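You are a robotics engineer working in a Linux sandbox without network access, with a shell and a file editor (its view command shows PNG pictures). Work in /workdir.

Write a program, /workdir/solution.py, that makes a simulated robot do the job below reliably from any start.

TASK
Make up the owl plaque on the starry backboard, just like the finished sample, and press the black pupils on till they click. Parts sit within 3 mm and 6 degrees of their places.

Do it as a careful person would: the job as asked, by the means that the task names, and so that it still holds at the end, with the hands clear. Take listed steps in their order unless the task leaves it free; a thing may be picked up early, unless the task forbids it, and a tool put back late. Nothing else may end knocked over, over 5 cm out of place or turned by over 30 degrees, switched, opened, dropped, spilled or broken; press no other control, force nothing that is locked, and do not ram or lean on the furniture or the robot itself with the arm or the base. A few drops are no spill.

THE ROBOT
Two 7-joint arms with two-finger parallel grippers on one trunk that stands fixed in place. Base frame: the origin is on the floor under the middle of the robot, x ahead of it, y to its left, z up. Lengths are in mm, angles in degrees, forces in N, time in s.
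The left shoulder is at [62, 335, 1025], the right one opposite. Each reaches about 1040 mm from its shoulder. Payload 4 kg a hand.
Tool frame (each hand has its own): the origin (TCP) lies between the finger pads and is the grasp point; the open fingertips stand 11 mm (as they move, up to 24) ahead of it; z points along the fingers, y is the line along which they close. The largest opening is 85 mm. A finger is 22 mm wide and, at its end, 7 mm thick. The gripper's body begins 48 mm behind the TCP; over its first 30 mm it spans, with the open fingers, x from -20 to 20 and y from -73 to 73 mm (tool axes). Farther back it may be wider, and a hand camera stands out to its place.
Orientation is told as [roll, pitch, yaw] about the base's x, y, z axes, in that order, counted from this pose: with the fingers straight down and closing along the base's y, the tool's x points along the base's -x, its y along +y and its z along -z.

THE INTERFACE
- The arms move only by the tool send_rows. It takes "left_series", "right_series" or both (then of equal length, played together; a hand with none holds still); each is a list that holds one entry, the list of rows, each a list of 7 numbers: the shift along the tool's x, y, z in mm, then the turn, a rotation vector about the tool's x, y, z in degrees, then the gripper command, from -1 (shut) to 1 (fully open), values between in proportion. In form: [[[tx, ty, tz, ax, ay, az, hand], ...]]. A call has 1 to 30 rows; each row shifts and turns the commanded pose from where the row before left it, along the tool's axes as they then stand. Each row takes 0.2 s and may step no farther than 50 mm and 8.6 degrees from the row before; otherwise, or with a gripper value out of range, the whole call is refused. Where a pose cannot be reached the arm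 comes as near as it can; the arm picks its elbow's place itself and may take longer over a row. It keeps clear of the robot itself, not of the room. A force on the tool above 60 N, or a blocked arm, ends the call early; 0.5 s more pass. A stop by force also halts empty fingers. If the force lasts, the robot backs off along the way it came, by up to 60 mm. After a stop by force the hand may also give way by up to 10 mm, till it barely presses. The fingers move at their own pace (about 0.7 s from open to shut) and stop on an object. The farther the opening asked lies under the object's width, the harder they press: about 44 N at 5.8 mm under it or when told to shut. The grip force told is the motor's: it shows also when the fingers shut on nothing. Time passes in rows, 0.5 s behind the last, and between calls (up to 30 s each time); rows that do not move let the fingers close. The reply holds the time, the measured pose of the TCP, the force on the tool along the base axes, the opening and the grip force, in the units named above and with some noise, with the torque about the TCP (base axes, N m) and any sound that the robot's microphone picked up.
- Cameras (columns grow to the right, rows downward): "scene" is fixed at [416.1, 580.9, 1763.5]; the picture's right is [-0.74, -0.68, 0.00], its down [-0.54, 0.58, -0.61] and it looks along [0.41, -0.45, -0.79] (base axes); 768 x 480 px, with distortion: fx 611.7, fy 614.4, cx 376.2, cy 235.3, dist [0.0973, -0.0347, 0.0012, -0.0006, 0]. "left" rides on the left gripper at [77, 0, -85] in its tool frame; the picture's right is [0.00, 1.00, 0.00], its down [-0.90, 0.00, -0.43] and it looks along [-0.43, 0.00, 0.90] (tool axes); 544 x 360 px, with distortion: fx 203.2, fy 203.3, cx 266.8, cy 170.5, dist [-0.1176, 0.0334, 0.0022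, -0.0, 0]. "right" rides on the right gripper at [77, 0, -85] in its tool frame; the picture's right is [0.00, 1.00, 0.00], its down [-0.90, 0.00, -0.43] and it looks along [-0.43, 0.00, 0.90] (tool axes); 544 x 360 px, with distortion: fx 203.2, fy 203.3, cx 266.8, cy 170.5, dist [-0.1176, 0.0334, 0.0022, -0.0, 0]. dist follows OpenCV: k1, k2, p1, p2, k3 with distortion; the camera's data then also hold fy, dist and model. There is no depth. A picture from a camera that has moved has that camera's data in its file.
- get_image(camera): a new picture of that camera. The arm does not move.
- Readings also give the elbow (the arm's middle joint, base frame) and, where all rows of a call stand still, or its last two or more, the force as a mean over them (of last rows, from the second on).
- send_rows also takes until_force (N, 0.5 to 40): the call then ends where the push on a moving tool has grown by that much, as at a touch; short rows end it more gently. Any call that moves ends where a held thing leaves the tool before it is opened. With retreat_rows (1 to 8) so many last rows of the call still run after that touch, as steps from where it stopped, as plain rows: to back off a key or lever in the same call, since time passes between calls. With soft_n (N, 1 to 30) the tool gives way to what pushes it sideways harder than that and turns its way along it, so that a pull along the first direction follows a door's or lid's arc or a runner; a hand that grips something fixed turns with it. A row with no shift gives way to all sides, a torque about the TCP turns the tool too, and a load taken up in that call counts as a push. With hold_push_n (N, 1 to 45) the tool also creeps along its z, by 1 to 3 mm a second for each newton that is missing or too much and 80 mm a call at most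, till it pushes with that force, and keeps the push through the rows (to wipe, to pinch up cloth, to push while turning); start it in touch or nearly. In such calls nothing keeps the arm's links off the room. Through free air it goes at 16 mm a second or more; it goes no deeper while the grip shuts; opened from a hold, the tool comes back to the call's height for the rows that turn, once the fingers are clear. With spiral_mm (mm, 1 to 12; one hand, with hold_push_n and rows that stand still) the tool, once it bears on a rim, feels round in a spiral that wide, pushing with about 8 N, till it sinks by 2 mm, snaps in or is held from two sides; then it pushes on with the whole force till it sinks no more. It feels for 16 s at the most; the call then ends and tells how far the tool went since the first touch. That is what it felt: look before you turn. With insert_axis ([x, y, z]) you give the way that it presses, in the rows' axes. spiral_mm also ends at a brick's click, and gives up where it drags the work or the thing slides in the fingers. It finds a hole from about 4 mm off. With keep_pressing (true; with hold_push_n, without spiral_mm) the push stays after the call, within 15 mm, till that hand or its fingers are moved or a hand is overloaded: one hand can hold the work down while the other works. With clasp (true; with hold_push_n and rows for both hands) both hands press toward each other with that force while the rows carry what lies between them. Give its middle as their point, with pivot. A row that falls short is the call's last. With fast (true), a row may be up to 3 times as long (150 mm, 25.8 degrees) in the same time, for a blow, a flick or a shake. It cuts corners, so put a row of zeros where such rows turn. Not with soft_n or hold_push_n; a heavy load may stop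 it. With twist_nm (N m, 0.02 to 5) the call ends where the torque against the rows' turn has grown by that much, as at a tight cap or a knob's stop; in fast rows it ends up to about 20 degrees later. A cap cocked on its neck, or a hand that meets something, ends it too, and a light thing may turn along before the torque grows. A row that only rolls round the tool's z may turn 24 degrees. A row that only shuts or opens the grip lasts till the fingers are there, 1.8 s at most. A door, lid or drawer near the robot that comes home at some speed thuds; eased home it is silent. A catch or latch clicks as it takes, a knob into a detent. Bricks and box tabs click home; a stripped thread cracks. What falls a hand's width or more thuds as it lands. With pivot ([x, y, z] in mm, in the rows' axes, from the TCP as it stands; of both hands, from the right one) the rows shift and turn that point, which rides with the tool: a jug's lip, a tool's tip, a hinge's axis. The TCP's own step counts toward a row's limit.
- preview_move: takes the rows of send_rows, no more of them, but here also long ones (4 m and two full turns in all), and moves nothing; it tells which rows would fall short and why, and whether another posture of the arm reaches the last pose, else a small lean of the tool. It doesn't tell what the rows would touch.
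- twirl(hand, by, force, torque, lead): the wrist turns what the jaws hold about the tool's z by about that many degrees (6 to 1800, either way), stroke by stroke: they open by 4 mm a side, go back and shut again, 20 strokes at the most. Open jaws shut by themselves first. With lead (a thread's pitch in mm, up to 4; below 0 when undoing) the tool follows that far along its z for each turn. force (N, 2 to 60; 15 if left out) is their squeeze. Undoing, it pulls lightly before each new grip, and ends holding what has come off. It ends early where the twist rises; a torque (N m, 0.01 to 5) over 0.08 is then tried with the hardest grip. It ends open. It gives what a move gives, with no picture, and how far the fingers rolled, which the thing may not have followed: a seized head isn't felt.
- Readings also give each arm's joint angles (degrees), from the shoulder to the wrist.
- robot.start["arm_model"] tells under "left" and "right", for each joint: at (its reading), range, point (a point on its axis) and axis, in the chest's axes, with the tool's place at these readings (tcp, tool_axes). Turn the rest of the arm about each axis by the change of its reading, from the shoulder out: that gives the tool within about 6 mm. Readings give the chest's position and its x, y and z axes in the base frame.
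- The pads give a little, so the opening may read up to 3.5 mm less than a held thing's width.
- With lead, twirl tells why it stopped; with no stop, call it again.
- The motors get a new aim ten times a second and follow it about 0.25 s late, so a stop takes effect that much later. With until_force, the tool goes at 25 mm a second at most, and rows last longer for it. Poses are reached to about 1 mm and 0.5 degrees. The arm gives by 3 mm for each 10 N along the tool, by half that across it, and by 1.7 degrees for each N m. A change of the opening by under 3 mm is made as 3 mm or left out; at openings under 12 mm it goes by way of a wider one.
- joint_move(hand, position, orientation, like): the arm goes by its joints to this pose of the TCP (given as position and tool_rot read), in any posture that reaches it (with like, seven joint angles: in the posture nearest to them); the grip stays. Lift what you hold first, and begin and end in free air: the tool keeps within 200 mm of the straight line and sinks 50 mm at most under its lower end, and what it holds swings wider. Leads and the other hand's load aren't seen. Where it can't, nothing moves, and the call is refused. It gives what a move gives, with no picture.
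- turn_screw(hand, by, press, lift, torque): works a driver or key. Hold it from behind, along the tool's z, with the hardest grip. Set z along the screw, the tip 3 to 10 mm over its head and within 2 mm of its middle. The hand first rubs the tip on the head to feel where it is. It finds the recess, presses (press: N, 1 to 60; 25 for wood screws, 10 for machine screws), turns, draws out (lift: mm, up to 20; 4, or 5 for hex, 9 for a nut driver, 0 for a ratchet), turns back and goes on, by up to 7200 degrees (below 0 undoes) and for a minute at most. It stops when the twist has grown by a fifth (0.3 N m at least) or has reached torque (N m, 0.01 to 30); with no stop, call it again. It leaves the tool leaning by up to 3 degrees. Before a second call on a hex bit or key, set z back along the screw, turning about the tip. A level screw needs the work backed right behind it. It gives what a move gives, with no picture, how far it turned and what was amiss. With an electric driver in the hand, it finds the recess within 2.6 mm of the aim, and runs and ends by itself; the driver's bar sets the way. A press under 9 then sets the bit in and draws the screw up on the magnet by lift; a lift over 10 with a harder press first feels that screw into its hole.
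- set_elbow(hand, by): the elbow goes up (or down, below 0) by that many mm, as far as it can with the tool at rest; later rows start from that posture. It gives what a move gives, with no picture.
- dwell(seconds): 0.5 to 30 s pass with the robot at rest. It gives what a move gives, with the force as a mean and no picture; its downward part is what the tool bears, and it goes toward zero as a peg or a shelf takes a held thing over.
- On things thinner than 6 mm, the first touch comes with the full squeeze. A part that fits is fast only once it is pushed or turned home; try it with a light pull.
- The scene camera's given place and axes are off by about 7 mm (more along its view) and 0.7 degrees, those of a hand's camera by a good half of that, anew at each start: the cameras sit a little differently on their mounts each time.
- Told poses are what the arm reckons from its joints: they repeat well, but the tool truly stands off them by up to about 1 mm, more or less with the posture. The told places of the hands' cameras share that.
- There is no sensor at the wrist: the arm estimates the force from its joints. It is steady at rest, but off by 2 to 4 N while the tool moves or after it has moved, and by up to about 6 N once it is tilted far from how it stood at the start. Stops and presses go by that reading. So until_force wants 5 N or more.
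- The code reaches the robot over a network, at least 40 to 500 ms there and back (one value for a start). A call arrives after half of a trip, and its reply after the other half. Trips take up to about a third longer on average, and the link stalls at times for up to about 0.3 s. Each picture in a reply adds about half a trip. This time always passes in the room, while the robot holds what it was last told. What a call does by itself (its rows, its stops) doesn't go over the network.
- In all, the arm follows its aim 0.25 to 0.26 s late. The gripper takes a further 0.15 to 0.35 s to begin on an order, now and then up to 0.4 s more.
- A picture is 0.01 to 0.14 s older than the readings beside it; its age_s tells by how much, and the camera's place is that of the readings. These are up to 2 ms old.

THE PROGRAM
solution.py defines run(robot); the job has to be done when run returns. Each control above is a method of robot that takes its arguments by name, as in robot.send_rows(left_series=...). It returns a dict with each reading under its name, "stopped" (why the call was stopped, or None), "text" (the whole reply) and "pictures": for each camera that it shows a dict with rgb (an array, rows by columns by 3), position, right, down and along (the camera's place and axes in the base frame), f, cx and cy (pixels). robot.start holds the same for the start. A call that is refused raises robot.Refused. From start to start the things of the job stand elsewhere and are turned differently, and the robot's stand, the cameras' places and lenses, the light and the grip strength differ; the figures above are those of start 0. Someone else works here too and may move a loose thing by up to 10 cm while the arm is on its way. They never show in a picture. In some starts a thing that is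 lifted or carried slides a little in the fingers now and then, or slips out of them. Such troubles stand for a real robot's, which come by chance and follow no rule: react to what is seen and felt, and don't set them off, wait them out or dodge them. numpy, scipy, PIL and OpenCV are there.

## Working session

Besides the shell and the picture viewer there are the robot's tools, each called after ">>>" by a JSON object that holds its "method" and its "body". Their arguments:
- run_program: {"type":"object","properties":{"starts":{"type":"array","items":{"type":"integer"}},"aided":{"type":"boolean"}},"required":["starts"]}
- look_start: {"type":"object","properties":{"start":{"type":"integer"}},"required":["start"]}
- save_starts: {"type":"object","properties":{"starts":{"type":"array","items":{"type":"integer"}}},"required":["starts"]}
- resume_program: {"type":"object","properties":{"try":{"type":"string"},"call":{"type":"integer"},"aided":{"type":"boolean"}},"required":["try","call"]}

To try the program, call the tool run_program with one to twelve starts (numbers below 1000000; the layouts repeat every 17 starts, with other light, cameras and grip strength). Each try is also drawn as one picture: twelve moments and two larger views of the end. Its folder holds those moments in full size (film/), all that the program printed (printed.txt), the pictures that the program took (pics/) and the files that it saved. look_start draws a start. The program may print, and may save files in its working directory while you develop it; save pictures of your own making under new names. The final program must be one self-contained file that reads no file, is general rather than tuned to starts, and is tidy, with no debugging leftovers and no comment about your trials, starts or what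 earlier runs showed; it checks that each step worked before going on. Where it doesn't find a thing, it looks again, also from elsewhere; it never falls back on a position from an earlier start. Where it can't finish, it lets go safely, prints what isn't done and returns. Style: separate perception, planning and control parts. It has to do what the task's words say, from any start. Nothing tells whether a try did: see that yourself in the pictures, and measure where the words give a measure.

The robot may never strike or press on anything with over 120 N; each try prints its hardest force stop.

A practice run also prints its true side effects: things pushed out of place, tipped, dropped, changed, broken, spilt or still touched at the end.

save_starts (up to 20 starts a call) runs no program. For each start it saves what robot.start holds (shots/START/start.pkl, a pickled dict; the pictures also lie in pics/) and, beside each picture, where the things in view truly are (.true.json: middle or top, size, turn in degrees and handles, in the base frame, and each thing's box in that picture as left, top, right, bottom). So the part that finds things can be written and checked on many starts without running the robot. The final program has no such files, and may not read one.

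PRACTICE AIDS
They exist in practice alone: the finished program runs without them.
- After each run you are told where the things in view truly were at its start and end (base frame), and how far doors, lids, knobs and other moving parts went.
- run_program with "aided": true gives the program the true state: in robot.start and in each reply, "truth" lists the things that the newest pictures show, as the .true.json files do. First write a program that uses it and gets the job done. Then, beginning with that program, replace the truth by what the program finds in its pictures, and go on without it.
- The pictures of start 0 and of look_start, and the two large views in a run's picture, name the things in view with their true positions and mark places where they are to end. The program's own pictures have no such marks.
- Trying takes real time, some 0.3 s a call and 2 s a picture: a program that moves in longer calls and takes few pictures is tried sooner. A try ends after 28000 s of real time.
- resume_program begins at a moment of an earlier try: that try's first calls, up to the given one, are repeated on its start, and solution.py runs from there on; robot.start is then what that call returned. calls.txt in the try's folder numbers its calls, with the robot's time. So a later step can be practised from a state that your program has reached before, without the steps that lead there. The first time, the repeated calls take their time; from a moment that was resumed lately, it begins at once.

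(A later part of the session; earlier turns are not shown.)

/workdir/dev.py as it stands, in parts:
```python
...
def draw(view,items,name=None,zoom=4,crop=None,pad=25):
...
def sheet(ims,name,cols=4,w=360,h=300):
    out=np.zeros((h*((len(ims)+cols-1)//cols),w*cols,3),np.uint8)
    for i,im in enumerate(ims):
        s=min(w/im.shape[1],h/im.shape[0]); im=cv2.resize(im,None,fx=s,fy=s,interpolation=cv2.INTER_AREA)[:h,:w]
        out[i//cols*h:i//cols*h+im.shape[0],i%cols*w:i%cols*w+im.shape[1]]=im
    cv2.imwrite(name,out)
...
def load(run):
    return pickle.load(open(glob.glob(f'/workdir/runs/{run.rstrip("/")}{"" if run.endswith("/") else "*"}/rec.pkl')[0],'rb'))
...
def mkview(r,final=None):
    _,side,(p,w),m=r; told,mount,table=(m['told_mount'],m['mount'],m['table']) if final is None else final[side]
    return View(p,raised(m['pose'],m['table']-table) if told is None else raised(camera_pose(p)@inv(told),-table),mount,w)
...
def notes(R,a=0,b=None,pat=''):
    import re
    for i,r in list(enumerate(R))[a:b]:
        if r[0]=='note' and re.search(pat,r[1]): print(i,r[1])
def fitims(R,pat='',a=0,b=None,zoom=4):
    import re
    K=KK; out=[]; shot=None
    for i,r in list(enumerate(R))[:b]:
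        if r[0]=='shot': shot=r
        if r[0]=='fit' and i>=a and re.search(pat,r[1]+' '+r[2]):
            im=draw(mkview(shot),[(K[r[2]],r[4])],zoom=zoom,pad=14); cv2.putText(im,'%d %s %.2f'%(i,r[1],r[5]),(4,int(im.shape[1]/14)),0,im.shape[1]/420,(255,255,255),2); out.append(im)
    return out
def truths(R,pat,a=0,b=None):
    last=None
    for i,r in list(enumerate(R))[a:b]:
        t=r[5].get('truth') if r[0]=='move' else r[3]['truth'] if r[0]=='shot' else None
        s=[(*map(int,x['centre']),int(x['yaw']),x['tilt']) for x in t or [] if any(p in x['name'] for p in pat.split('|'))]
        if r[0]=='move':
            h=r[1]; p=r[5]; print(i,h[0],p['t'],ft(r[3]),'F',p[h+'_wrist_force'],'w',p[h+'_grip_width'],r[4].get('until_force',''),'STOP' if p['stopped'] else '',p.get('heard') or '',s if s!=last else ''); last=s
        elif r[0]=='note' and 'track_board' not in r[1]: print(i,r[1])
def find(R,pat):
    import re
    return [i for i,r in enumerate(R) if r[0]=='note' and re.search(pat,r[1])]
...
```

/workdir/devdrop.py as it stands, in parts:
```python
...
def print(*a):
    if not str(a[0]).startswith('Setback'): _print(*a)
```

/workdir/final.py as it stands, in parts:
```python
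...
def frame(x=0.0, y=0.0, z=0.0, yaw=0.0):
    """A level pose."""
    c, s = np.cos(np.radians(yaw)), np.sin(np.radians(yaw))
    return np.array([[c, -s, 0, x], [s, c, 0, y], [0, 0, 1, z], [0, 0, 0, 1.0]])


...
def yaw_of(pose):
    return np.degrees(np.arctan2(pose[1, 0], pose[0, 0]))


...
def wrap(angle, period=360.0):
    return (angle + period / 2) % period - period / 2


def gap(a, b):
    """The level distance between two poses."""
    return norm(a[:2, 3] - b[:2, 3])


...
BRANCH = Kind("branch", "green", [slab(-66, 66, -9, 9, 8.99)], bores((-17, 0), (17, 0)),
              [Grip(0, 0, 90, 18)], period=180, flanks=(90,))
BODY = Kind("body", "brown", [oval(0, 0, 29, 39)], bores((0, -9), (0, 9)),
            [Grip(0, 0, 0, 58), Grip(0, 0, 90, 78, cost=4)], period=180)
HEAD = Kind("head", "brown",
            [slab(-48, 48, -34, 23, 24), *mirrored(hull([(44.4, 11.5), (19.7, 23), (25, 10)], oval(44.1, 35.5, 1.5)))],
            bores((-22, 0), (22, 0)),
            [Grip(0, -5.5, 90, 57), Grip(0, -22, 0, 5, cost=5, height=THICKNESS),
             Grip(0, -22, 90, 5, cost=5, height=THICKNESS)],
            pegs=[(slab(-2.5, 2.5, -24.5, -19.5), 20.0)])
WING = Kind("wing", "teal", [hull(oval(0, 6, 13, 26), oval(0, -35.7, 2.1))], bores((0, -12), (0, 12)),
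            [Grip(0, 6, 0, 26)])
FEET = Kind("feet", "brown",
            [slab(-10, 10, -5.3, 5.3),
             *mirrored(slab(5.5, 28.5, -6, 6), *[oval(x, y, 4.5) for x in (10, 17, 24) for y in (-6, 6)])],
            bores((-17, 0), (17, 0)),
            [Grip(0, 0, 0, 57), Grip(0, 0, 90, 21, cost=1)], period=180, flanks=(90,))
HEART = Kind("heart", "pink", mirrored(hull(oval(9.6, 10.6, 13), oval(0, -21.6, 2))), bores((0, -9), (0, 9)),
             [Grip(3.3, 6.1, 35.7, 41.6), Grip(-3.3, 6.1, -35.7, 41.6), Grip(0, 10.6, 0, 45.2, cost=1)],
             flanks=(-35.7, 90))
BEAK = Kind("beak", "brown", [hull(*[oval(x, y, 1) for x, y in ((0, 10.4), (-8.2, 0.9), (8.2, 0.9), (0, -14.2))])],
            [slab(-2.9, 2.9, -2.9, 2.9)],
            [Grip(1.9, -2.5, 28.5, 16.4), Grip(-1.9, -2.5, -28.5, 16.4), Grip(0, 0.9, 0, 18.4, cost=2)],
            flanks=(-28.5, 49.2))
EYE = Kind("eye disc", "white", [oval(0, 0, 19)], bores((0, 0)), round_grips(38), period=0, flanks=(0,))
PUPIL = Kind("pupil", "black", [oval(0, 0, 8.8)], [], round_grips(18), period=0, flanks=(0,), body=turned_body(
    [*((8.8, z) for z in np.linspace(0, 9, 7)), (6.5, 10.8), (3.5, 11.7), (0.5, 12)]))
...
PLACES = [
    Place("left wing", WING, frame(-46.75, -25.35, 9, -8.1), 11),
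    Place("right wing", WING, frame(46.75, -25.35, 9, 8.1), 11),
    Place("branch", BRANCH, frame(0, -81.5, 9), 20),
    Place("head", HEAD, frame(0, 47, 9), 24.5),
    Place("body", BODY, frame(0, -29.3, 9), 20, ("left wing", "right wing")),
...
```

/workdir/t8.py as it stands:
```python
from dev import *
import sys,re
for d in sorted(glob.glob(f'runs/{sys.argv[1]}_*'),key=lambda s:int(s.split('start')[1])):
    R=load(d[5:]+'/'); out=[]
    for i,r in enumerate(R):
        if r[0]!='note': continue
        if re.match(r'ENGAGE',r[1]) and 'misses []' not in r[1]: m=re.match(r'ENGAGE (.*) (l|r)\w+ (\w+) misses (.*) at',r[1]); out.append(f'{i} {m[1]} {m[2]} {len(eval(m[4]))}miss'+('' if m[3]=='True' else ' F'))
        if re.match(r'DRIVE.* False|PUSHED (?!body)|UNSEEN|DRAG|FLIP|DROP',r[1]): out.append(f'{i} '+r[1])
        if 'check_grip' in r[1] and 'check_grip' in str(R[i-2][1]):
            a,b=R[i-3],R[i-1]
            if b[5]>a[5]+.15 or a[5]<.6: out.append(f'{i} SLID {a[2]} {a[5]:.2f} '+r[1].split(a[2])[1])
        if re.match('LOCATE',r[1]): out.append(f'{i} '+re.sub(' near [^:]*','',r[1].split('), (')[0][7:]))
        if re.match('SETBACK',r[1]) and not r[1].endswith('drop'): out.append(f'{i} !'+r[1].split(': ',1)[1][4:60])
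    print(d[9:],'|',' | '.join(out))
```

>>> {"method": "run_program", "body": {"starts": [328,329,330,331,332,333,334,335,336,337,338,339], "aided": true}}

```text
start 328: the program ran to its end; ended at 488 s after 288 calls; force stops 0; side effects: none; picture: runs/031_start328/film.png
truly, at the start (base frame, mm): starry backboard middle [567.0, 37.0, 777.0], turned -90.0 degrees; wooden branch middle [584.0, 357.0, 764.0], turned -2.0 degrees; wooden owl body middle [439.0, 236.0, 764.0], turned -41.0 degrees; wooden owl head middle [608.0, -136.0, 770.0], turned -74.0 degrees; wooden owl wing middle [599.0, 438.0, 764.0], turned 157.0 degrees; wooden owl wing middle [470.0, -408.0, 764.0], turned -33.0 degrees; wooden owl feet middle [461.0, -174.0, 764.0], turned -161.0 degrees; wooden heart middle [408.0, 6.0, 764.0], turned -91.0 degrees; wooden owl beak middle [442.0, -296.0, 764.0], turned -125.0 degrees; wooden eye disc middle [585.0, 275.0, 764.0], turned -25.0 degrees; wooden eye disc middle [505.0, -111.0, 764.0], turned -108.0 degrees; pupil button middle [558.0, 187.0, 766.0], turned 127.0 degrees; pupil button middle [514.0, -280.0, 766.0], turned 105.0 degrees; weighing bowl middle [735.0, -220.0, 783.0], turned -90.0 degrees; finished owl sample middle [727.0, -386.0, 856.0], turned -99.0 degrees; bag of carded green buttons middle [742.0, 235.0, 765.0], turned -76.0 degrees
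truly, at the end (base frame, mm): starry backboard middle [568.0, 36.0, 777.0], turned -90.0 degrees; wooden branch middle [488.0, 36.0, 773.0], turned -90.0 degrees; wooden owl body middle [540.0, 36.0, 773.0], turned -90.0 degrees; wooden owl head middle [617.0, 36.0, 779.0], turned -90.0 degrees; wooden owl wing middle [541.0, 83.0, 773.0], turned -98.0 degrees; wooden owl wing middle [541.0, -11.0, 773.0], turned -82.0 degrees; wooden owl feet middle [488.0, 36.0, 782.0], turned -90.0 degrees; wooden heart middle [540.0, 36.0, 782.0], turned -90.0 degrees; wooden owl beak middle [592.0, 36.0, 782.0], turned -88.0 degrees; wooden eye disc middle [616.0, 14.0, 782.0], turned -67.0 degrees; wooden eye disc middle [616.0, 58.0, 782.0], turned -52.0 degrees; pupil button middle [615.0, 58.0, 794.0], turned 122.0 degrees; pupil button middle [615.0, 14.0, 794.0], turned 135.0 degrees; finished owl sample middle [727.0, -386.0, 856.0], turned -99.0 degrees
The owl plaque is complete.
cpu 32 s, sim 488 s, 75 pictures

start 329: the program ran to its end; ended at 517 s after 286 calls; force stops 0; side effects: none; picture: runs/031_start329/film.png
truly, at the start (base frame, mm): starry backboard middle [658.0, -71.0, 777.0], turned -88.0 degrees; wooden branch middle [544.0, 224.0, 764.0], turned 99.0 degrees; wooden owl body middle [710.0, 237.0, 764.0], turned -171.0 degrees; wooden owl head middle [714.0, -228.0, 770.0], turned -93.0 degrees; wooden owl wing middle [630.0, 80.0, 764.0], turned 86.0 degrees; wooden owl wing middle [619.0, -249.0, 764.0], turned 116.0 degrees; wooden owl feet middle [635.0, -504.0, 764.0], turned -170.0 degrees; wooden heart middle [512.0, -115.0, 764.0], turned -75.0 degrees; wooden owl beak middle [549.0, -341.0, 764.0],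 turned 54.0 degrees; wooden eye disc middle [503.0, 67.0, 764.0], turned 84.0 degrees; wooden eye disc middle [676.0, -353.0, 764.0], turned -153.0 degrees; pupil button middle [611.0, 306.0, 766.0], turned -162.0 degrees; pupil button middle [749.0, -357.0, 766.0], turned -112.0 degrees; finished owl sample middle [802.0, -508.0, 856.0], turned -105.0 degrees
truly, at the end (base frame, mm): starry backboard middle [659.0, -71.0, 777.0], turned -88.0 degrees; wooden branch middle [579.0, -74.0, 773.0], turned 92.0 degrees; wooden owl body middle [630.0, -72.0, 773.0], turned -88.0 degrees; wooden owl head middle [708.0, -69.0, 779.0], turned -88.0 degrees; wooden owl wing middle [630.0, -25.0, 773.0], turned -95.0 degrees; wooden owl wing middle [634.0, -119.0, 773.0], turned -79.0 degrees; wooden owl feet middle [579.0, -74.0, 782.0], turned -87.0 degrees; wooden heart middle [631.0, -72.0, 782.0], turned -88.0 degrees; wooden owl beak middle [683.0, -70.0, 782.0], turned -86.0 degrees; wooden eye disc middle [707.0, -90.0, 782.0], turned 132.0 degrees; wooden eye disc middle [706.0, -47.0, 782.0], turned -140.0 degrees; pupil button middle [705.0, -47.0, 794.0], turned -132.0 degrees; pupil button middle [707.0, -91.0, 794.0], turned -148.0 degrees
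The owl plaque is complete.
cpu 29 s, sim 517 s, 74 pictures

start 330: the program ran to its end; ended at 487 s after 278 calls; force stops 0; side effects: none; picture: runs/031_start330/film.png
truly, at the start (base frame, mm): starry backboard middle [519.0, 90.0, 777.0], turned -97.0 degrees; wooden branch middle [556.0, 358.0, 764.0], turned -14.0 degrees; wooden owl body middle [530.0, 254.0, 764.0], turned -84.0 degrees; wooden owl head middle [587.0, -137.0, 770.0], turned -154.0 degrees; wooden owl wing middle [543.0, 454.0, 764.0], turned -2.0 degrees; wooden owl wing middle [437.0, -63.0, 764.0], turned -63.0 degrees; wooden owl feet middle [539.0, -389.0, 764.0], turned -158.0 degrees; wooden heart middle [427.0, 229.0, 764.0], turned 4.0 degrees; wooden owl beak middle [598.0, -280.0, 764.0], turned 117.0 degrees; wooden eye disc middle [672.0, 107.0, 764.0], turned 115.0 degrees; wooden eye disc middle [478.0, -237.0, 764.0], turned -49.0 degrees; pupil button middle [613.0, 271.0, 766.0], turned 15.0 degrees; pupil button middle [551.0, -258.0, 766.0], turned -145.0 degrees; finished owl sample middle [734.0, -370.0, 856.0], turned -118.0 degrees; cream gift card middle [735.0, 140.0, 760.0], turned -76.0 degrees; bag of carded green buttons middle [742.0, 285.0, 765.0], turned -76.0 degrees
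truly, at the end (base frame, mm): starry backboard middle [519.0, 89.0, 777.0], turned -97.0 degrees; wooden branch middle [440.0, 100.0, 773.0], turned -97.0 degrees; wooden owl body middle [490.0, 93.0, 773.0], turned -97.0 degrees; wooden owl head middle [568.0, 84.0, 779.0], turned -97.0 degrees; wooden owl wing middle [486.0, 46.0, 773.0], turned -89.0 degrees; wooden owl wing middle [498.0, 139.0, 773.0], turned -105.0 degrees; wooden owl feet middle [439.0, 99.0, 782.0], turned -97.0 degrees; wooden heart middle [491.0, 93.0, 782.0], turned -98.0 degrees; wooden owl beak middle [542.0, 86.0, 782.0], turned -99.0 degrees; wooden eye disc middle [569.0, 105.0, 782.0], turned 120.0 degrees; wooden eye disc middle [564.0, 61.0, 782.0], turned -45.0 degrees; pupil button middle [569.0, 105.0, 794.0], turned -7.0 degrees; pupil button middle [563.0, 62.0, 794.0], turned -113.0 degrees; finished owl sample middle [734.0, -370.0, 856.0], turned -118.0 degrees
The owl plaque is complete.
cpu 32 s, sim 487 s, 73 pictures

start 331: the program ran to its end; ended at 507 s after 295 calls; force stops 0; side effects: none; picture: runs/031_start331/film.png
truly, at the start (base frame, mm): starry backboard middle [604.0, -25.0, 777.0], turned -102.0 degrees; wooden branch middle [452.0, 0.0, 764.0], turned 97.0 degrees; wooden owl body middle [639.0, 223.0, 764.0], turned -145.0 degrees; wooden owl head middle [637.0, -182.0, 770.0], turned 3.0 degrees; wooden owl wing middle [562.0, 378.0, 764.0], turned -102.0 degrees; wooden owl wing middle [508.0, -172.0, 764.0], turned -165.0 degrees; wooden owl feet middle [580.0, -409.0, 764.0], turned -146.0 degrees; wooden heart middle [497.0, 172.0, 764.0], turned 84.0 degrees; wooden owl beak middle [596.0, -346.0, 764.0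], turned 24.0 degrees; wooden eye disc middle [488.0, 242.0, 764.0], turned 23.0 degrees; wooden eye disc middle [487.0, -292.0, 764.0], turned -115.0 degrees; pupil button middle [524.0, 309.0, 766.0], turned -141.0 degrees; pupil button middle [573.0, -287.0, 766.0], turned -105.0 degrees; finished owl sample middle [771.0, -478.0, 856.0], turned -104.0 degrees; weighing bowl middle [785.0, -270.0, 783.0], turned -90.0 degrees; bead mug middle [920.0, -340.0, 807.0], turned -90.0 degrees
truly, at the end (base frame, mm): starry backboard middle [604.0, -25.0, 777.0], turned -103.0 degrees; wooden branch middle [525.0, -7.0, 773.0], turned 77.0 degrees; wooden owl body middle [576.0, -19.0, 773.0], turned -103.0 degrees; wooden owl head middle [652.0, -36.0, 779.0], turned -103.0 degrees; wooden owl wing middle [587.0, 27.0, 773.0], turned -111.0 degrees; wooden owl wing middle [566.0, -65.0, 773.0], turned -95.0 degrees; wooden owl feet middle [526.0, -7.0, 782.0], turned -102.0 degrees; wooden heart middle [576.0, -19.0, 782.0], turned -102.0 degrees; wooden owl beak middle [627.0, -30.0, 782.0], turned -103.0 degrees; wooden eye disc middle [655.0, -15.0, 782.0], turned -5.0 degrees; wooden eye disc middle [645.0, -57.0, 782.0], turned -36.0 degrees; pupil button middle [645.0, -57.0, 794.0], turned 108.0 degrees; pupil button middle [655.0, -14.0, 794.0], turned -111.0 degrees
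The owl plaque is complete.
cpu 34 s, sim 507 s, 75 pictures

start 332: the program ran to its end; ended at 605 s after 308 calls; force stops 0; side effects: none; picture: runs/031_start332/film.png
truly, at the start (base frame, mm): starry backboard middle [713.0, -66.0, 777.0], turned -88.0 degrees; wooden branch middle [606.0, 75.0, 764.0], turned 11.0 degrees; wooden owl body middle [736.0, 102.0, 764.0], turned -168.0 degrees; wooden owl head middle [738.0, -251.0, 770.0], turned -85.0 degrees; wooden owl wing middle [616.0, 316.0, 764.0], turned 62.0 degrees; wooden owl wing middle [632.0, -238.0, 764.0], turned 175.0 degrees; wooden owl feet middle [615.0, -466.0, 764.0], turned 118.0 degrees; wooden heart middle [581.0, 171.0, 764.0], turned 30.0 degrees; wooden owl beak middle [580.0, -235.0, 764.0], turned -33.0 degrees; wooden eye disc middle [653.0, 197.0, 764.0], turned 161.0 degrees; wooden eye disc middle [638.0, -333.0, 764.0], turned -70.0 degrees; pupil button middle [693.0, 271.0, 766.0], turned -64.0 degrees; pupil button middle [760.0, -367.0, 766.0], turned 0.0 degrees
truly, at the end (base frame, mm): starry backboard middle [713.0, -65.0, 777.0], turned -88.0 degrees; wooden branch middle [633.0, -68.0, 773.0], turned -88.0 degrees; wooden owl body middle [685.0, -66.0, 773.0], turned -88.0 degrees; wooden owl head middle [762.0, -64.0, 779.0], turned -88.0 degrees; wooden owl wing middle [687.0, -113.0, 773.0], turned -80.0 degrees; wooden owl wing middle [684.0, -19.0, 773.0], turned -97.0 degrees; wooden owl feet middle [632.0, -68.0, 782.0], turned 92.0 degrees; wooden heart middle [685.0, -66.0, 782.0], turned -88.0 degrees; wooden owl beak middle [736.0, -64.0, 782.0], turned -89.0 degrees; wooden eye disc middle [761.0, -86.0, 782.0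], turned 68.0 degrees; wooden eye disc middle [760.0, -42.0, 782.0], turned -7.0 degrees; pupil button middle [761.0, -86.0, 794.0], turned -32.0 degrees; pupil button middle [760.0, -42.0, 794.0], turned 40.0 degrees
The owl plaque is complete.
cpu 28 s, sim 605 s, 79 pictures

start 333: the program ran to its end; ended at 677 s after 316 calls; force stops 0; side effects: none; picture: runs/031_start333/film.png
truly, at the start (base frame, mm): starry backboard middle [634.0, 3.0, 777.0], turned -87.0 degrees; wooden branch middle [721.0, 294.0, 764.0], turned -86.0 degrees; wooden owl body middle [641.0, 183.0, 764.0], turned -124.0 degrees; wooden owl head middle [707.0, -154.0, 770.0], turned -75.0 degrees; wooden owl wing middle [557.0, 400.0, 764.0], turned -158.0 degrees; wooden owl wing middle [626.0, -398.0, 764.0], turned -80.0 degrees; wooden owl feet middle [565.0, -278.0, 764.0], turned 92.0 degrees; wooden heart middle [641.0, 282.0, 764.0], turned 43.0 degrees; wooden owl beak middle [733.0, -283.0, 764.0], turned -170.0 degrees; wooden eye disc middle [524.0, 271.0, 764.0], turned 130.0 degrees; wooden eye disc middle [600.0, -152.0, 764.0], turned 139.0 degrees; pupil button middle [611.0, 440.0, 766.0], turned -151.0 degrees; pupil button middle [675.0, -307.0, 766.0], turned 128.0 degrees; weighing bowl middle [835.0, -220.0, 783.0], turned -90.0 degrees; finished owl sample middle [834.0, -420.0, 856.0], turned -118.0 degrees
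truly, at the end (base frame, mm): starry backboard middle [635.0, 3.0, 777.0], turned -87.0 degrees; wooden branch middle [554.0, -2.0, 773.0], turned -87.0 degrees; wooden owl body middle [606.0, 1.0, 773.0], turned -87.0 degrees; wooden owl head middle [683.0, 5.0, 779.0], turned -87.0 degrees; wooden owl wing middle [605.0, 48.0, 773.0], turned -95.0 degrees; wooden owl wing middle [609.0, -46.0, 773.0], turned -79.0 degrees; wooden owl feet middle [554.0, -1.0, 782.0], turned 93.0 degrees; wooden heart middle [606.0, 1.0, 782.0], turned -87.0 degrees; wooden owl beak middle [657.0, 4.0, 782.0], turned -87.0 degrees; wooden eye disc middle [683.0, -16.0, 782.0], turned -169.0 degrees; wooden eye disc middle [680.0, 27.0, 782.0], turned 111.0 degrees; pupil button middle [680.0, 27.0, 794.0], turned -142.0 degrees; pupil button middle [683.0, -17.0, 794.0], turned 153.0 degrees
Setback: the head slipped out of the fingers.
Setback: the fingers met something over the feet.
The owl plaque is complete.
cpu 39 s, sim 677 s, 83 pictures

start 334: the program ran to its end; ended at 517 s after 296 calls; force stops 0; side effects: none; picture: runs/031_start334/film.png
truly, at the start (base frame, mm): starry backboard middle [592.0, -82.0, 777.0], turned -92.0 degrees; wooden branch middle [532.0, 218.0, 764.0], turned 92.0 degrees; wooden owl body middle [619.0, 205.0, 764.0], turned 30.0 degrees; wooden owl head middle [651.0, -249.0, 770.0], turned -179.0 degrees; wooden owl wing middle [456.0, 3.0, 764.0], turned 176.0 degrees; wooden owl wing middle [505.0, -224.0, 764.0], turned 139.0 degrees; wooden owl feet middle [557.0, -314.0, 764.0], turned -5.0 degrees; wooden heart middle [539.0, 107.0, 764.0], turned 73.0 degrees; wooden owl beak middle [588.0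, -475.0, 764.0], turned -22.0 degrees; wooden eye disc middle [646.0, 66.0, 764.0], turned -25.0 degrees; wooden eye disc middle [527.0, -418.0, 764.0], turned -61.0 degrees; pupil button middle [688.0, 328.0, 766.0], turned -155.0 degrees; pupil button middle [629.0, -404.0, 766.0], turned -139.0 degrees; weighing bowl middle [785.0, -320.0, 783.0], turned -90.0 degrees; finished owl sample middle [776.0, -516.0, 856.0], turned -123.0 degrees; blue gift card middle [805.0, -155.0, 760.0], turned -99.0 degrees
truly, at the end (base frame, mm): starry backboard middle [593.0, -82.0, 777.0], turned -92.0 degrees; wooden branch middle [512.0, -79.0, 773.0], turned 88.0 degrees; wooden owl body middle [563.0, -81.0, 773.0], turned 88.0 degrees; wooden owl head middle [641.0, -84.0, 779.0], turned -92.0 degrees; wooden owl wing middle [566.0, -34.0, 773.0], turned -100.0 degrees; wooden owl wing middle [563.0, -128.0, 773.0], turned -84.0 degrees; wooden owl feet middle [512.0, -79.0, 782.0], turned -92.0 degrees; wooden heart middle [563.0, -81.0, 782.0], turned -92.0 degrees; wooden owl beak middle [615.0, -83.0, 782.0], turned -92.0 degrees; wooden eye disc middle [639.0, -106.0, 782.0], turned 46.0 degrees; wooden eye disc middle [641.0, -62.0, 782.0], turned -19.0 degrees; pupil button middle [639.0, -106.0, 794.0], turned 180.0 degrees; pupil button middle [640.0, -62.0, 794.0], turned -129.0 degrees
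Setback: the wing slipped out of the fingers.
The owl plaque is complete.
cpu 35 s, sim 517 s, 78 pictures

start 335: the program ran to its end; ended at 563 s after 310 calls; force stops 0; side effects: none; picture: runs/031_start335/film.png
truly, at the start (base frame, mm): starry backboard middle [667.0, 135.0, 777.0], turned -91.0 degrees; wooden branch middle [692.0, 438.0, 764.0], turned 175.0 degrees; wooden owl body middle [658.0, 340.0, 764.0], turned 166.0 degrees; wooden owl head middle [685.0, -45.0, 770.0], turned -1.0 degrees; wooden owl wing middle [587.0, 518.0, 764.0], turned -39.0 degrees; wooden owl wing middle [514.0, 77.0, 764.0], turned -8.0 degrees; wooden owl feet middle [553.0, -268.0, 764.0], turned 99.0 degrees; wooden heart middle [583.0, 428.0, 764.0], turned -79.0 degrees; wooden owl beak middle [528.0, -157.0, 764.0], turned 29.0 degrees; wooden eye disc middle [697.0, 509.0, 764.0], turned -178.0 degrees; wooden eye disc middle [541.0, -49.0, 764.0], turned 156.0 degrees; pupil button middle [560.0, 310.0, 766.0], turned 119.0 degrees; pupil button middle [645.0, -177.0, 766.0], turned 86.0 degrees
truly, at the end (base frame, mm): starry backboard middle [669.0, 136.0, 777.0], turned -91.0 degrees; wooden branch middle [588.0, 138.0, 773.0], turned 89.0 degrees; wooden owl body middle [639.0, 136.0, 773.0], turned 89.0 degrees; wooden owl head middle [718.0, 135.0, 779.0], turned -91.0 degrees; wooden owl wing middle [642.0, 183.0, 773.0], turned -100.0 degrees; wooden owl wing middle [640.0, 90.0, 773.0], turned -84.0 degrees; wooden owl feet middle [588.0, 137.0, 782.0], turned 89.0 degrees; wooden heart middle [639.0, 137.0, 782.0], turned -91.0 degrees; wooden owl beak middle [692.0, 135.0, 782.0], turned -93.0 degrees; wooden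 eye disc middle [715.0, 114.0, 782.0], turned 94.0 degrees; wooden eye disc middle [717.0, 157.0, 782.0], turned -144.0 degrees; pupil button middle [716.0, 157.0, 794.0], turned 88.0 degrees; pupil button middle [715.0, 113.0, 794.0], turned 113.0 degrees
Setback: the beak slipped out of the fingers.
The owl plaque is complete.
cpu 42 s, sim 562 s, 83 pictures

start 336: the program ran to its end; ended at 573 s after 289 calls; force stops 0; side effects: none; picture: runs/031_start336/film.png
truly, at the start (base frame, mm): starry backboard middle [540.0, 30.0, 777.0], turned 176.0 degrees; wooden branch middle [640.0, 449.0, 764.0], turned -6.0 degrees; wooden owl body middle [576.0, 279.0, 764.0], turned -3.0 degrees; wooden owl head middle [563.0, -189.0, 770.0], turned -82.0 degrees; wooden owl wing middle [699.0, 67.0, 764.0], turned 53.0 degrees; wooden owl wing middle [674.0, -269.0, 764.0], turned -168.0 degrees; wooden owl feet middle [702.0, -98.0, 764.0], turned -57.0 degrees; wooden heart middle [734.0, -14.0, 764.0], turned 94.0 degrees; wooden owl beak middle [474.0, -164.0, 764.0], turned 172.0 degrees; wooden eye disc middle [512.0, 372.0, 764.0], turned 54.0 degrees; wooden eye disc middle [593.0, -300.0, 764.0], turned -169.0 degrees; pupil button middle [540.0, 446.0, 766.0], turned -22.0 degrees; pupil button middle [481.0, -308.0, 766.0], turned -163.0 degrees; weighing bowl middle [785.0, -220.0, 783.0], turned -90.0 degrees; finished owl sample middle [775.0, -422.0, 856.0], turned -111.0 degrees; blue gift card middle [805.0, -55.0, 760.0], turned -99.0 degrees
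truly, at the end (base frame, mm): starry backboard middle [541.0, 29.0, 777.0], turned 176.0 degrees; wooden branch middle [548.0, 110.0, 773.0], turned -5.0 degrees; wooden owl body middle [544.0, 58.0, 773.0], turned -4.0 degrees; wooden owl head middle [538.0, -19.0, 779.0], turned 175.0 degrees; wooden owl wing middle [591.0, 53.0, 773.0], turned 168.0 degrees; wooden owl wing middle [497.0, 61.0, 773.0], turned -177.0 degrees; wooden owl feet middle [548.0, 110.0, 782.0], turned -4.0 degrees; wooden heart middle [543.0, 59.0, 782.0], turned 175.0 degrees; wooden owl beak middle [540.0, 6.0, 782.0], turned 178.0 degrees; wooden eye disc middle [560.0, -20.0, 782.0], turned 23.0 degrees; wooden eye disc middle [516.0, -16.0, 782.0], turned -142.0 degrees; pupil button middle [560.0, -19.0, 794.0], turned -80.0 degrees; pupil button middle [516.0, -16.0, 794.0], turned -124.0 degrees
Setback: the wing slipped out of the fingers.
The owl plaque is complete.
cpu 38 s, sim 573 s, 76 pictures

start 337: the program ran to its end; ended at 510 s after 286 calls; force stops 0; side effects: none; picture: runs/031_start337/film.png
truly, at the start (base frame, mm): starry backboard middle [600.0, -70.0, 777.0], turned -90.0 degrees; wooden branch middle [642.0, 342.0, 764.0], turned 140.0 degrees; wooden owl body middle [514.0, 357.0, 764.0], turned 141.0 degrees; wooden owl head middle [602.0, -491.0, 770.0], turned 0.0 degrees; wooden owl wing middle [570.0, 154.0, 764.0], turned -117.0 degrees; wooden owl wing middle [655.0, -213.0, 764.0], turned -7.0 degrees; wooden owl feet middle [580.0, -309.0, 764.0], turned 23.0 degrees; wooden heart middle [540.0, 72.0, 764.0], turned -35.0 degrees; wooden owl beak middle [659.0, -375.0, 764.0], turned -75.0 degrees; wooden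 eye disc middle [663.0, 246.0, 764.0], turned 44.0 degrees; wooden eye disc middle [575.0, -231.0, 764.0], turned -32.0 degrees; pupil button middle [599.0, 45.0, 766.0], turned 128.0 degrees; pupil button middle [538.0, -370.0, 766.0], turned 120.0 degrees; bag of carded green buttons middle [792.0, 135.0, 765.0], turned -76.0 degrees; weighing bowl middle [785.0, -320.0, 783.0], turned -90.0 degrees; finished owl sample middle [787.0, -527.0, 856.0], turned -98.0 degrees
truly, at the end (base frame, mm): starry backboard middle [600.0, -70.0, 777.0], turned -90.0 degrees; wooden branch middle [520.0, -70.0, 773.0], turned 90.0 degrees; wooden owl body middle [572.0, -70.0, 773.0], turned 90.0 degrees; wooden owl head middle [649.0, -69.0, 779.0], turned -90.0 degrees; wooden owl wing middle [573.0, -22.0, 773.0], turned -98.0 degrees; wooden owl wing middle [573.0, -116.0, 773.0], turned -82.0 degrees; wooden owl feet middle [519.0, -70.0, 782.0], turned 90.0 degrees; wooden heart middle [572.0, -70.0, 782.0], turned -90.0 degrees; wooden owl beak middle [623.0, -70.0, 782.0], turned -90.0 degrees; wooden eye disc middle [648.0, -91.0, 782.0], turned -17.0 degrees; wooden eye disc middle [648.0, -48.0, 782.0], turned -17.0 degrees; pupil button middle [647.0, -48.0, 794.0], turned 124.0 degrees; pupil button middle [647.0, -92.0, 794.0], turned 142.0 degrees
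The owl plaque is complete.
cpu 33 s, sim 510 s, 76 pictures

start 338: the program ran to its end; ended at 516 s after 284 calls; force stops 0; side effects: none; picture: runs/031_start338/film.png
truly, at the start (base frame, mm): starry backboard middle [653.0, 32.0, 777.0], turned -93.0 degrees; wooden branch middle [673.0, 305.0, 764.0], turned 66.0 degrees; wooden owl body middle [716.0, 180.0, 764.0], turned -96.0 degrees; wooden owl head middle [740.0, -171.0, 770.0], turned -39.0 degrees; wooden owl wing middle [598.0, 185.0, 764.0], turned -142.0 degrees; wooden owl wing middle [673.0, -313.0, 764.0], turned -134.0 degrees; wooden owl feet middle [803.0, -68.0, 764.0], turned 88.0 degrees; wooden heart middle [765.0, 320.0, 764.0], turned -71.0 degrees; wooden owl beak middle [766.0, -263.0, 764.0], turned -16.0 degrees; wooden eye disc middle [697.0, 427.0, 764.0], turned 171.0 degrees; wooden eye disc middle [634.0, -135.0, 764.0], turned -80.0 degrees; pupil button middle [619.0, 413.0, 766.0], turned -86.0 degrees; pupil button middle [629.0, -245.0, 766.0], turned 125.0 degrees; bag of carded green buttons middle [892.0, 235.0, 765.0], turned -76.0 degrees
truly, at the end (base frame, mm): starry backboard middle [631.0, 14.0, 777.0], turned -93.0 degrees; wooden branch middle [551.0, 19.0, 773.0], turned -94.0 degrees; wooden owl body middle [602.0, 15.0, 773.0], turned -93.0 degrees; wooden owl head middle [680.0, 11.0, 779.0], turned -93.0 degrees; wooden owl wing middle [606.0, 62.0, 773.0], turned -101.0 degrees; wooden owl wing middle [601.0, -31.0, 773.0], turned -85.0 degrees; wooden owl feet middle [551.0, 19.0, 782.0], turned 87.0 degrees; wooden heart middle [602.0, 15.0, 782.0], turned -93.0 degrees; wooden owl beak middle [654.0, 12.0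, 782.0], turned -93.0 degrees; wooden eye disc middle [677.0, -11.0, 782.0], turned 93.0 degrees; wooden eye disc middle [680.0, 33.0, 782.0], turned -52.0 degrees; pupil button middle [679.0, 33.0, 794.0], turned 177.0 degrees; pupil button middle [677.0, -11.0, 794.0], turned 96.0 degrees
The owl plaque is complete.
cpu 29 s, sim 516 s, 73 pictures

start 339: the program ran to its end; ended at 577 s after 332 calls; force stops 0; side effects: none; picture: runs/031_start339/film.png
truly, at the start (base frame, mm): starry backboard middle [600.0, 80.0, 777.0], turned -90.0 degrees; wooden branch middle [687.0, 436.0, 764.0], turned -92.0 degrees; wooden owl body middle [646.0, 225.0, 764.0], turned -72.0 degrees; wooden owl head middle [654.0, -104.0, 770.0], turned 109.0 degrees; wooden owl wing middle [644.0, 324.0, 764.0], turned 111.0 degrees; wooden owl wing middle [544.0, -152.0, 764.0], turned -48.0 degrees; wooden owl feet middle [583.0, -253.0, 764.0], turned 163.0 degrees; wooden heart middle [456.0, 310.0, 764.0], turned -35.0 degrees; wooden owl beak middle [526.0, -35.0, 764.0], turned 170.0 degrees; wooden eye disc middle [556.0, 226.0, 764.0], turned 90.0 degrees; wooden eye disc middle [462.0, 130.0, 764.0], turned 18.0 degrees; pupil button middle [526.0, 498.0, 766.0], turned 22.0 degrees; pupil button middle [623.0, -206.0, 766.0], turned 80.0 degrees; finished owl sample middle [776.0, -350.0, 856.0], turned -117.0 degrees; cream gift card middle [785.0, 140.0, 760.0], turned -76.0 degrees; bag of carded green buttons middle [792.0, 285.0, 765.0], turned -76.0 degrees
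truly, at the end (base frame, mm): starry backboard middle [601.0, 79.0, 777.0], turned -90.0 degrees; wooden branch middle [520.0, 80.0, 773.0], turned 90.0 degrees; wooden owl body middle [572.0, 79.0, 773.0], turned -90.0 degrees; wooden owl head middle [650.0, 79.0, 779.0], turned -90.0 degrees; wooden owl wing middle [573.0, 32.0, 773.0], turned -82.0 degrees; wooden owl wing middle [573.0, 126.0, 773.0], turned -98.0 degrees; wooden owl feet middle [520.0, 80.0, 782.0], turned 90.0 degrees; wooden heart middle [572.0, 79.0, 782.0], turned -90.0 degrees; wooden owl beak middle [624.0, 79.0, 782.0], turned -91.0 degrees; wooden eye disc middle [648.0, 101.0, 782.0], turned 121.0 degrees; wooden eye disc middle [647.0, 57.0, 782.0], turned -12.0 degrees; pupil button middle [648.0, 101.0, 794.0], turned -2.0 degrees; pupil button middle [648.0, 57.0, 794.0], turned 48.0 degrees
Setback: the wing does not sit in the fingers as planned.
The owl plaque is complete.
cpu 40 s, sim 577 s, 87 pictures
```

```bash
cd /workdir; cp -r src src_v7; python3 t8.py 031 | cut -c1-420; python3 - <<'E' | cut -c1-200
from dev import *
R=load('031_start339/'); i=find(R,'does not sit')[0]; truths(R,'wing',i-10,i+2)
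sheet(fitims(R,'see_grip',i-4,i+50)[:2],'v/a.png',cols=2)
E
```

```text
start328 | 
start329 | 
start330 | 
start331 | 389 SLID eye disc 0.43  0.67 d=[0.92, 0.12, -6.73, 0.1, -9.74, 0.05] | 423 PUSHED right eye disc
start332 | 3 FLIP untangled | 195 PUSHED branch | 448 PUSHED right eye disc
start333 | 167 !head slipped out of the fingers | 179 head: [([706.7, -155.0, 0.0, -75.4], 0, 0.95 | 271 !fingers met something over the feet | 281 feet: [([576.1, -345.4, -0.4, 90.9], 0, 0.96 | 375 beak r 1miss
start334 | 106 !wing slipped out of the fingers | 119 wing: [([520.6, -204.1, 0.2, 174.4], 0, 1.0
start335 | 315 !beak slipped out of the fingers | 327 beak: [([688.5, 114.4, 28.3, 167.9], 90, 0.87 | 351 beak: [([541.2, 251.7, -0.3, -147.5], 0, 1.0 | 352 FLIP done
start336 | 103 !wing slipped out of the fingers | 115 wing: [([496.0, 58.6, 9.6, -176.6], 0, 0.94 | 132 PUSHED right wing
start337 | 
start338 | 
start339 | 114 !wing does not sit in the fingers as planned | 124 wing: [([634.4, 318.8, 6.1, 1.8], 11, 1.0 | 148 wing: [([586.0, 323.1, -0.0, -2.1], 0, 1.0 | 149 FLIP done | 194 body: [([652.9, 266.2, 0.1, 115.9], 0, 0.97
104 l 179.8 [633.4, 325.8, 80.3, 89.8, -0.1] F [0.7, -1.1, 0.9] w 85.2    [(633, 316, 769, 0, 9), (572, 127, 773, -98, 0)]
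106 PLAN right wing left at [632.7, 317.4, 0.0, -0.1] w26 head/tilt [90.0, 0.0] cost 0.2 stop None
107 l 181.5 [632.0, 323.7, 43.5, 90.2, 0.0] F [0.5, -1.5, 2.1] w 42.0    
108 l 182.5 [633.2, 323.3, 43.4, 89.7, 0.0] F [0.5, -1.3, 2.3] w 42.0    
109 l 184.5 [633.7, 323.0, 25.4, 89.7, 0.0] F [-0.5, -1.5, 2.0] w 42.0 6.0   
110 l 186.3 [633.7, 323.0, 25.4, 89.7, 0.0] F [-0.3, -1.6, 1.9] w 26.9    [(634, 317, 770, 1, 10), (572, 127, 773, -98, 0)]
113   fit see_grip wing 0.43 d=[0.32, 0.57, 0.15, 0.0, 0.04, -0.12]
114 SETBACK in pick: the wing does not sit in the fingers as planned
115 l 187.6 [633.7, 323.0, 25.4, 89.7, 0.0] F [-0.3, -1.6, 2.0] w 34.3    [(634, 317, 770, 1, 9), (572, 127, 773, -98, 0)]
```

View /workdir/v/a.png

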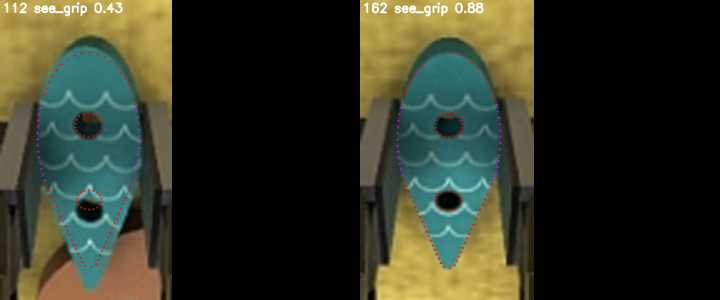

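```bash
cd /workdir; ls runs/031_start335; cat > t32.py <<'E'
from dev import *
import sys
N={'branch':BRANCH,'body':BODY,'head':HEAD,'wing':WING,'feet':FEET,'heart':HEART,'beak':BEAK,'eye disc':EYE,'pupil':PUPIL}
OFF={'head':1.5,'wing':-2.9,'heart':0,'beak':-1.9}
for d in sorted(sum((glob.glob(f'runs/{b}_*') for b in sys.argv[1:]),[])):
    if not glob.glob(d+'/rec.pkl'): continue
    R=load(d[5:]+'/'); t=[r[3]['truth'] for r in R if r[0]=='shot' and r[3]['truth']][-1]
    b=[x for x in t if 'backboard' in x['name']][0]; B=frame(*b['centre'][:2],0,b['yaw']); worst=[0,0,0]; n=0; odd=[]
    for x in t:
        k=[k for k in N if k in x['name'] and 'sample' not in x['name']]
        if not k: continue
        k=k[0]; P=inv(B)@frame(*x['centre'][:2],0,x['yaw'])@frame(y=-OFF.get(k,0))
        pl=min([p for p in PLACES if p.kind is N[k]],key=lambda p:gap(p.pose,P)); n+=1
        e=[gap(pl.pose,P),abs(wrap(yaw_of(P)-yaw_of(pl.pose),N[k].period)) if N[k].period else 0,x['tilt']]
        worst=np.maximum(worst,e)
        if e[0]>2.2 or e[1]>3.5 or e[2]>2: odd.append((k,np.round(e,1).tolist()))
    print(d[5:],n,np.round(worst,1),odd)
E
python3 t32.py 029 030 031
```

```text
calls.txt
film
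film.png
pics
printed.txt
rec.pkl
solution.py
029_start310 12 [396.3 164.    0. ] [('body', [176.7, 23.0, 0.0]), ('head', [156.7, 10.0, 0.0]), ('wing', [202.8, 84.9, 0.0]), ('feet', [289.9, 80.0, 0.0]), ('heart', [183.6, 1.0, 0.0]), ('beak', [225.8, 164.0, 0.0]), ('eye disc', [213.7, 0.0, 0.0]), ('eye disc', [396.3, 0.0, 0.0]), ('pupil', [328.7, 0.0, 0.0]), ('pupil', [199.7, 0.0, 0.0])]
029_start311 12 [1.6 0.1 0. ] []
029_start312 12 [1.  1.1 0. ] []
029_start313 12 [1.2 1.  0. ] []
029_start314 12 [1.1 0.1 0. ] []
029_start315 12 [1.7 2.  0. ] []
029_start316 12 [1.4 1.  0. ] []
029_start317 12 [1.4 1.1 0. ] []
029_start318 12 [1.6 1.  0. ] []
029_start319 12 [1.3 1.  0. ] []
029_start320 12 [1.8 1.1 0. ] []
029_start321 12 [1.2 0.1 0. ] []
030_start29 12 [1.7 1.  0. ] []
030_start308 12 [1.4 0.1 0. ] []
030_start310 12 [1.8 1.  0. ] []
030_start319 12 [1.9 1.1 0. ] []
030_start322 12 [1.3 0.9 0. ] []
030_start323 12 [1.5 1.1 0. ] []
030_start324 12 [1.1 1.  0. ] []
030_start325 12 [1.4 1.  0. ] []
030_start326 12 [1.8 0.9 0. ] []
030_start327 12 [1.2 1.1 0. ] []
031_start328 12 [1.5 2.  0. ] []
031_start329 12 [1.6 2.  0. ] []
031_start330 12 [2.2 2.  0. ] []
031_start331 12 [1.5 1.  0. ] []
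031_start332 12 [1.5 1.  0. ] []
031_start333 12 [1.  0.1 0. ] []
031_start334 12 [1.1 0.1 0. ] []
031_start335 12 [1. 2. 0.] []
031_start336 12 [1.3 2.  0. ] []
031_start337 12 [1.7 0.1 0. ] []
031_start338 12 [1.6 1.  0. ] []
031_start339 12 [1.1 1.  0. ] []
```

```bash
cd /workdir; python3 - <<'E' | cut -c1-200
from dev import *
for d in sorted(glob.glob('runs/0[12]*')+glob.glob('runs/03*')):
    if not glob.glob(d+'/rec.pkl'): continue
    try: R=load(d[5:]+'/')
    except Exception as e: continue
    seen={}
    for i,r in enumerate(R):
        t=r[5].get('truth') if r[0]=='move' else r[3].get('truth') if r[0]=='shot' else None
        for x in t or []:
            if x.get('tilt',0)>70 and 'pupil' not in x['name'] and 'sample' not in x['name']: seen.setdefault(x['name'],[]).append((i,x['tilt'],x['centre'][2]))
        if t: last=t
    for n,v in seen.items(): print(d[5:],n,'first',v[0],'last',v[-1],'max',max(a[1] for a in v),'end',[(x['tilt'],x['centre'][2]) for x in last if x['name']==n],len(R))
E
```

```text
015_start13 wooden owl beak first (381, 90, 769.0) last (1171, 180, 764.0) max 180 end [(180, 764.0)] 1173
015_start16 wooden owl beak first (403, 90, 769.0) last (602, 90, 769.0) max 90 end [(90, 769.0)] 604
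015_start16 wooden eye disc first (493, 151, 791.0) last (602, 151, 791.0) max 151 end [(0, 764.0), (151, 791.0)] 604
015_start4 wooden owl beak first (382, 138, 779.0) last (877, 139, 779.0) max 139 end [(139, 779.0)] 879
015_start6 wooden eye disc first (467, 90, 796.0) last (753, 180, 782.0) max 180 end [(0, 782.0), (180, 782.0)] 755
018_start4 wooden owl beak first (106, 90, 766.0) last (1108, 135, 777.0) max 136 end [(0, 764.0)] 1848
019_start9 wooden owl beak first (405, 180, 764.0) last (2428, 180, 764.0) max 180 end [(180, 764.0)] 2430
019_start9 wooden eye disc first (1435, 89, 781.0) last (2428, 153, 772.0) max 180 end [(0, 782.0), (153, 772.0)] 2430
031_start335 wooden owl beak first (316, 90, 787.0) last (337, 89, 797.0) max 90 end [(0, 782.0)] 519
```

```bash
cd /workdir; for r in 015_start13 019_start9; do sort runs/$r/printed.txt | uniq -c | sort -rn | head -8 | cut -c1-160; done; python3 - <<'E' | cut -c1-200
from dev import *
R=load('019_start9/'); n=[(i,r[1]) for i,r in enumerate(R) if r[0]=='note' and 'beak' in r[1] and i>400 and 'fit' not in r[1]]
for x in n[:14]: print(x)
R=load('015_start6/'); notes(R,467,None,'ENGAGE.*eye|DRIVE.*eye|SEATED.*eye')
E
cat devdrop.py
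```

```text
      1 cpu 165 s, sim 1564 s, 203 pictures
      1 Not done: beak, right pupil.
      1 cpu 350 s, sim 3921 s, 444 pictures
      1 Not done: beak, right eye disc, right pupil.
(403, 'DROP beak')
(416, 'LOCATE beak near [707.3, -99.4, 0.0, -77.1]: [([661.0, -166.9, -0.3, -136.0], 0, 1.0), ([661.0, -166.9, -0.3, -135.9], 0, 1.0)]')
(425, 'LOCATE beak near [661.0, -166.9, -0.3, -136.0]: [([661.5, -166.8, -0.3, -135.4], 0, 1.0), ([661.5, -166.8, -0.2, -135.5], 0, 1.0)]')
(426, 'PLAN beak right at [661.5, -166.8, 0.0, -135.4] w16 head/tilt [-74.0, 16.0] cost 2.1 stop None')
(429, 'PLAN beak right at [661.5, -166.8, 0.0, -136.6] w16 head/tilt [-75.0, 16.0] cost 1.5 stop None')
(450, 'ENGAGE beak right True misses [] at [0.1, -0.5, -0.1] rel 0.0')
(451, 'DRIVE beak True at [0.1, -0.5, -0.1] ')
(458, 'SEATED beak 1.9')
(2199, 'UNSEEN beak')
(2204, 'UNSEEN beak')
(2209, 'UNSEEN beak')
(2214, 'UNSEEN beak')
(2215, 'SETBACK in inspect: not seen on the plaque: beak')
(2224, 'LOCATE beak near [737.0, -70.7, 18.0, -88.9]: []')
531 ENGAGE left eye disc right True misses [] at [0.3, -0.1, -0.6] rel 0.0
532 DRIVE left eye disc True at [0.3, -0.1, -0.6] 
539 SEATED left eye disc 2.0
621 ENGAGE right eye disc left True misses [] at [0.3, 0.1, -0.4] rel 0.0
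622 DRIVE right eye disc True at [0.3, 0.1, -0.4] 
629 SEATED right eye disc 0.0
# ---- practice only: lets parts fall on the way, to exercise the recovery ----
_DROP={'on':None,'done':Counter(),'rng':None}
_lu=Job.line_up
def _lu2(self,arm,place):
    if _DROP['rng'] is None: _DROP['rng']=np.random.default_rng(int(abs(self.scene.board[0,3])*1000))
    if any(w in place.name for w in _WHICH) and not _DROP['done'][place.name]: _DROP['on']=place.name
    try: return _lu(self,arm,place)
    finally: _DROP['on']=None
Job.line_up=_lu2
_fo=Arm.follow
def _fo2(self,poses,**o):
    if _DROP['on'] and self.load and not o:
        name=_DROP['on']; _DROP['on']=None; _DROP['done'][name]+=1
        d=np.array([gap(p,poses[-1]) for p in poses]); want=min(_DROP['rng'].uniform(25,135),d[0]); j=max(int(np.argmax(d<want)),2)
        rows=[[*map(float,untwist(inv(a)@b)),self.command] for a,b in zip(poses,poses[1:])][:j+3]
        for r in rows[j-1:]: r[6]=float(min(2*(self.opening+8)/85-1,1))
        for f in range(0,len(rows),30): self.reply=self.robot.send_rows(**{f"{self.side}_series":[rows[f:f+30]]})
        self.command=rows[-1][6]; self.load.slipped=True
        _REC.append(('note','DROP '+name)); raise Setback('drop')
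    return _fo(self,poses,**o)
Arm.follow=_fo2
_att=Job.attempt
_print=print
def print(*a):
    if not str(a[0]).startswith('Setback'): _print(*a)
```

```bash
cd /workdir; python3 - <<'E' | cut -c1-200
from dev import *
ims=[]
R=load('019_start9/')
for i,T in ((427,frame(661.5,-166.8,0,-136)),):
    sh=[r for r in R[:i+2] if r[0]=='shot'][-1]; ims.append(draw(mkview(sh),[(BEAK,T)],zoom=6,pad=16))
R=load('015_start6/'); sh=[r for r in R[:630] if r[0]=='shot'][-1]; v=mkview(sh); B=sh[3]['scene']['board']
ims.append(draw(v,[(EYE,B@PLACES[8].pose),(EYE,B@PLACES[9].pose)],zoom=4,pad=16))
sheet(ims,'v/a.png',cols=2,w=420,h=300)
E
```

```text
(no output)
```

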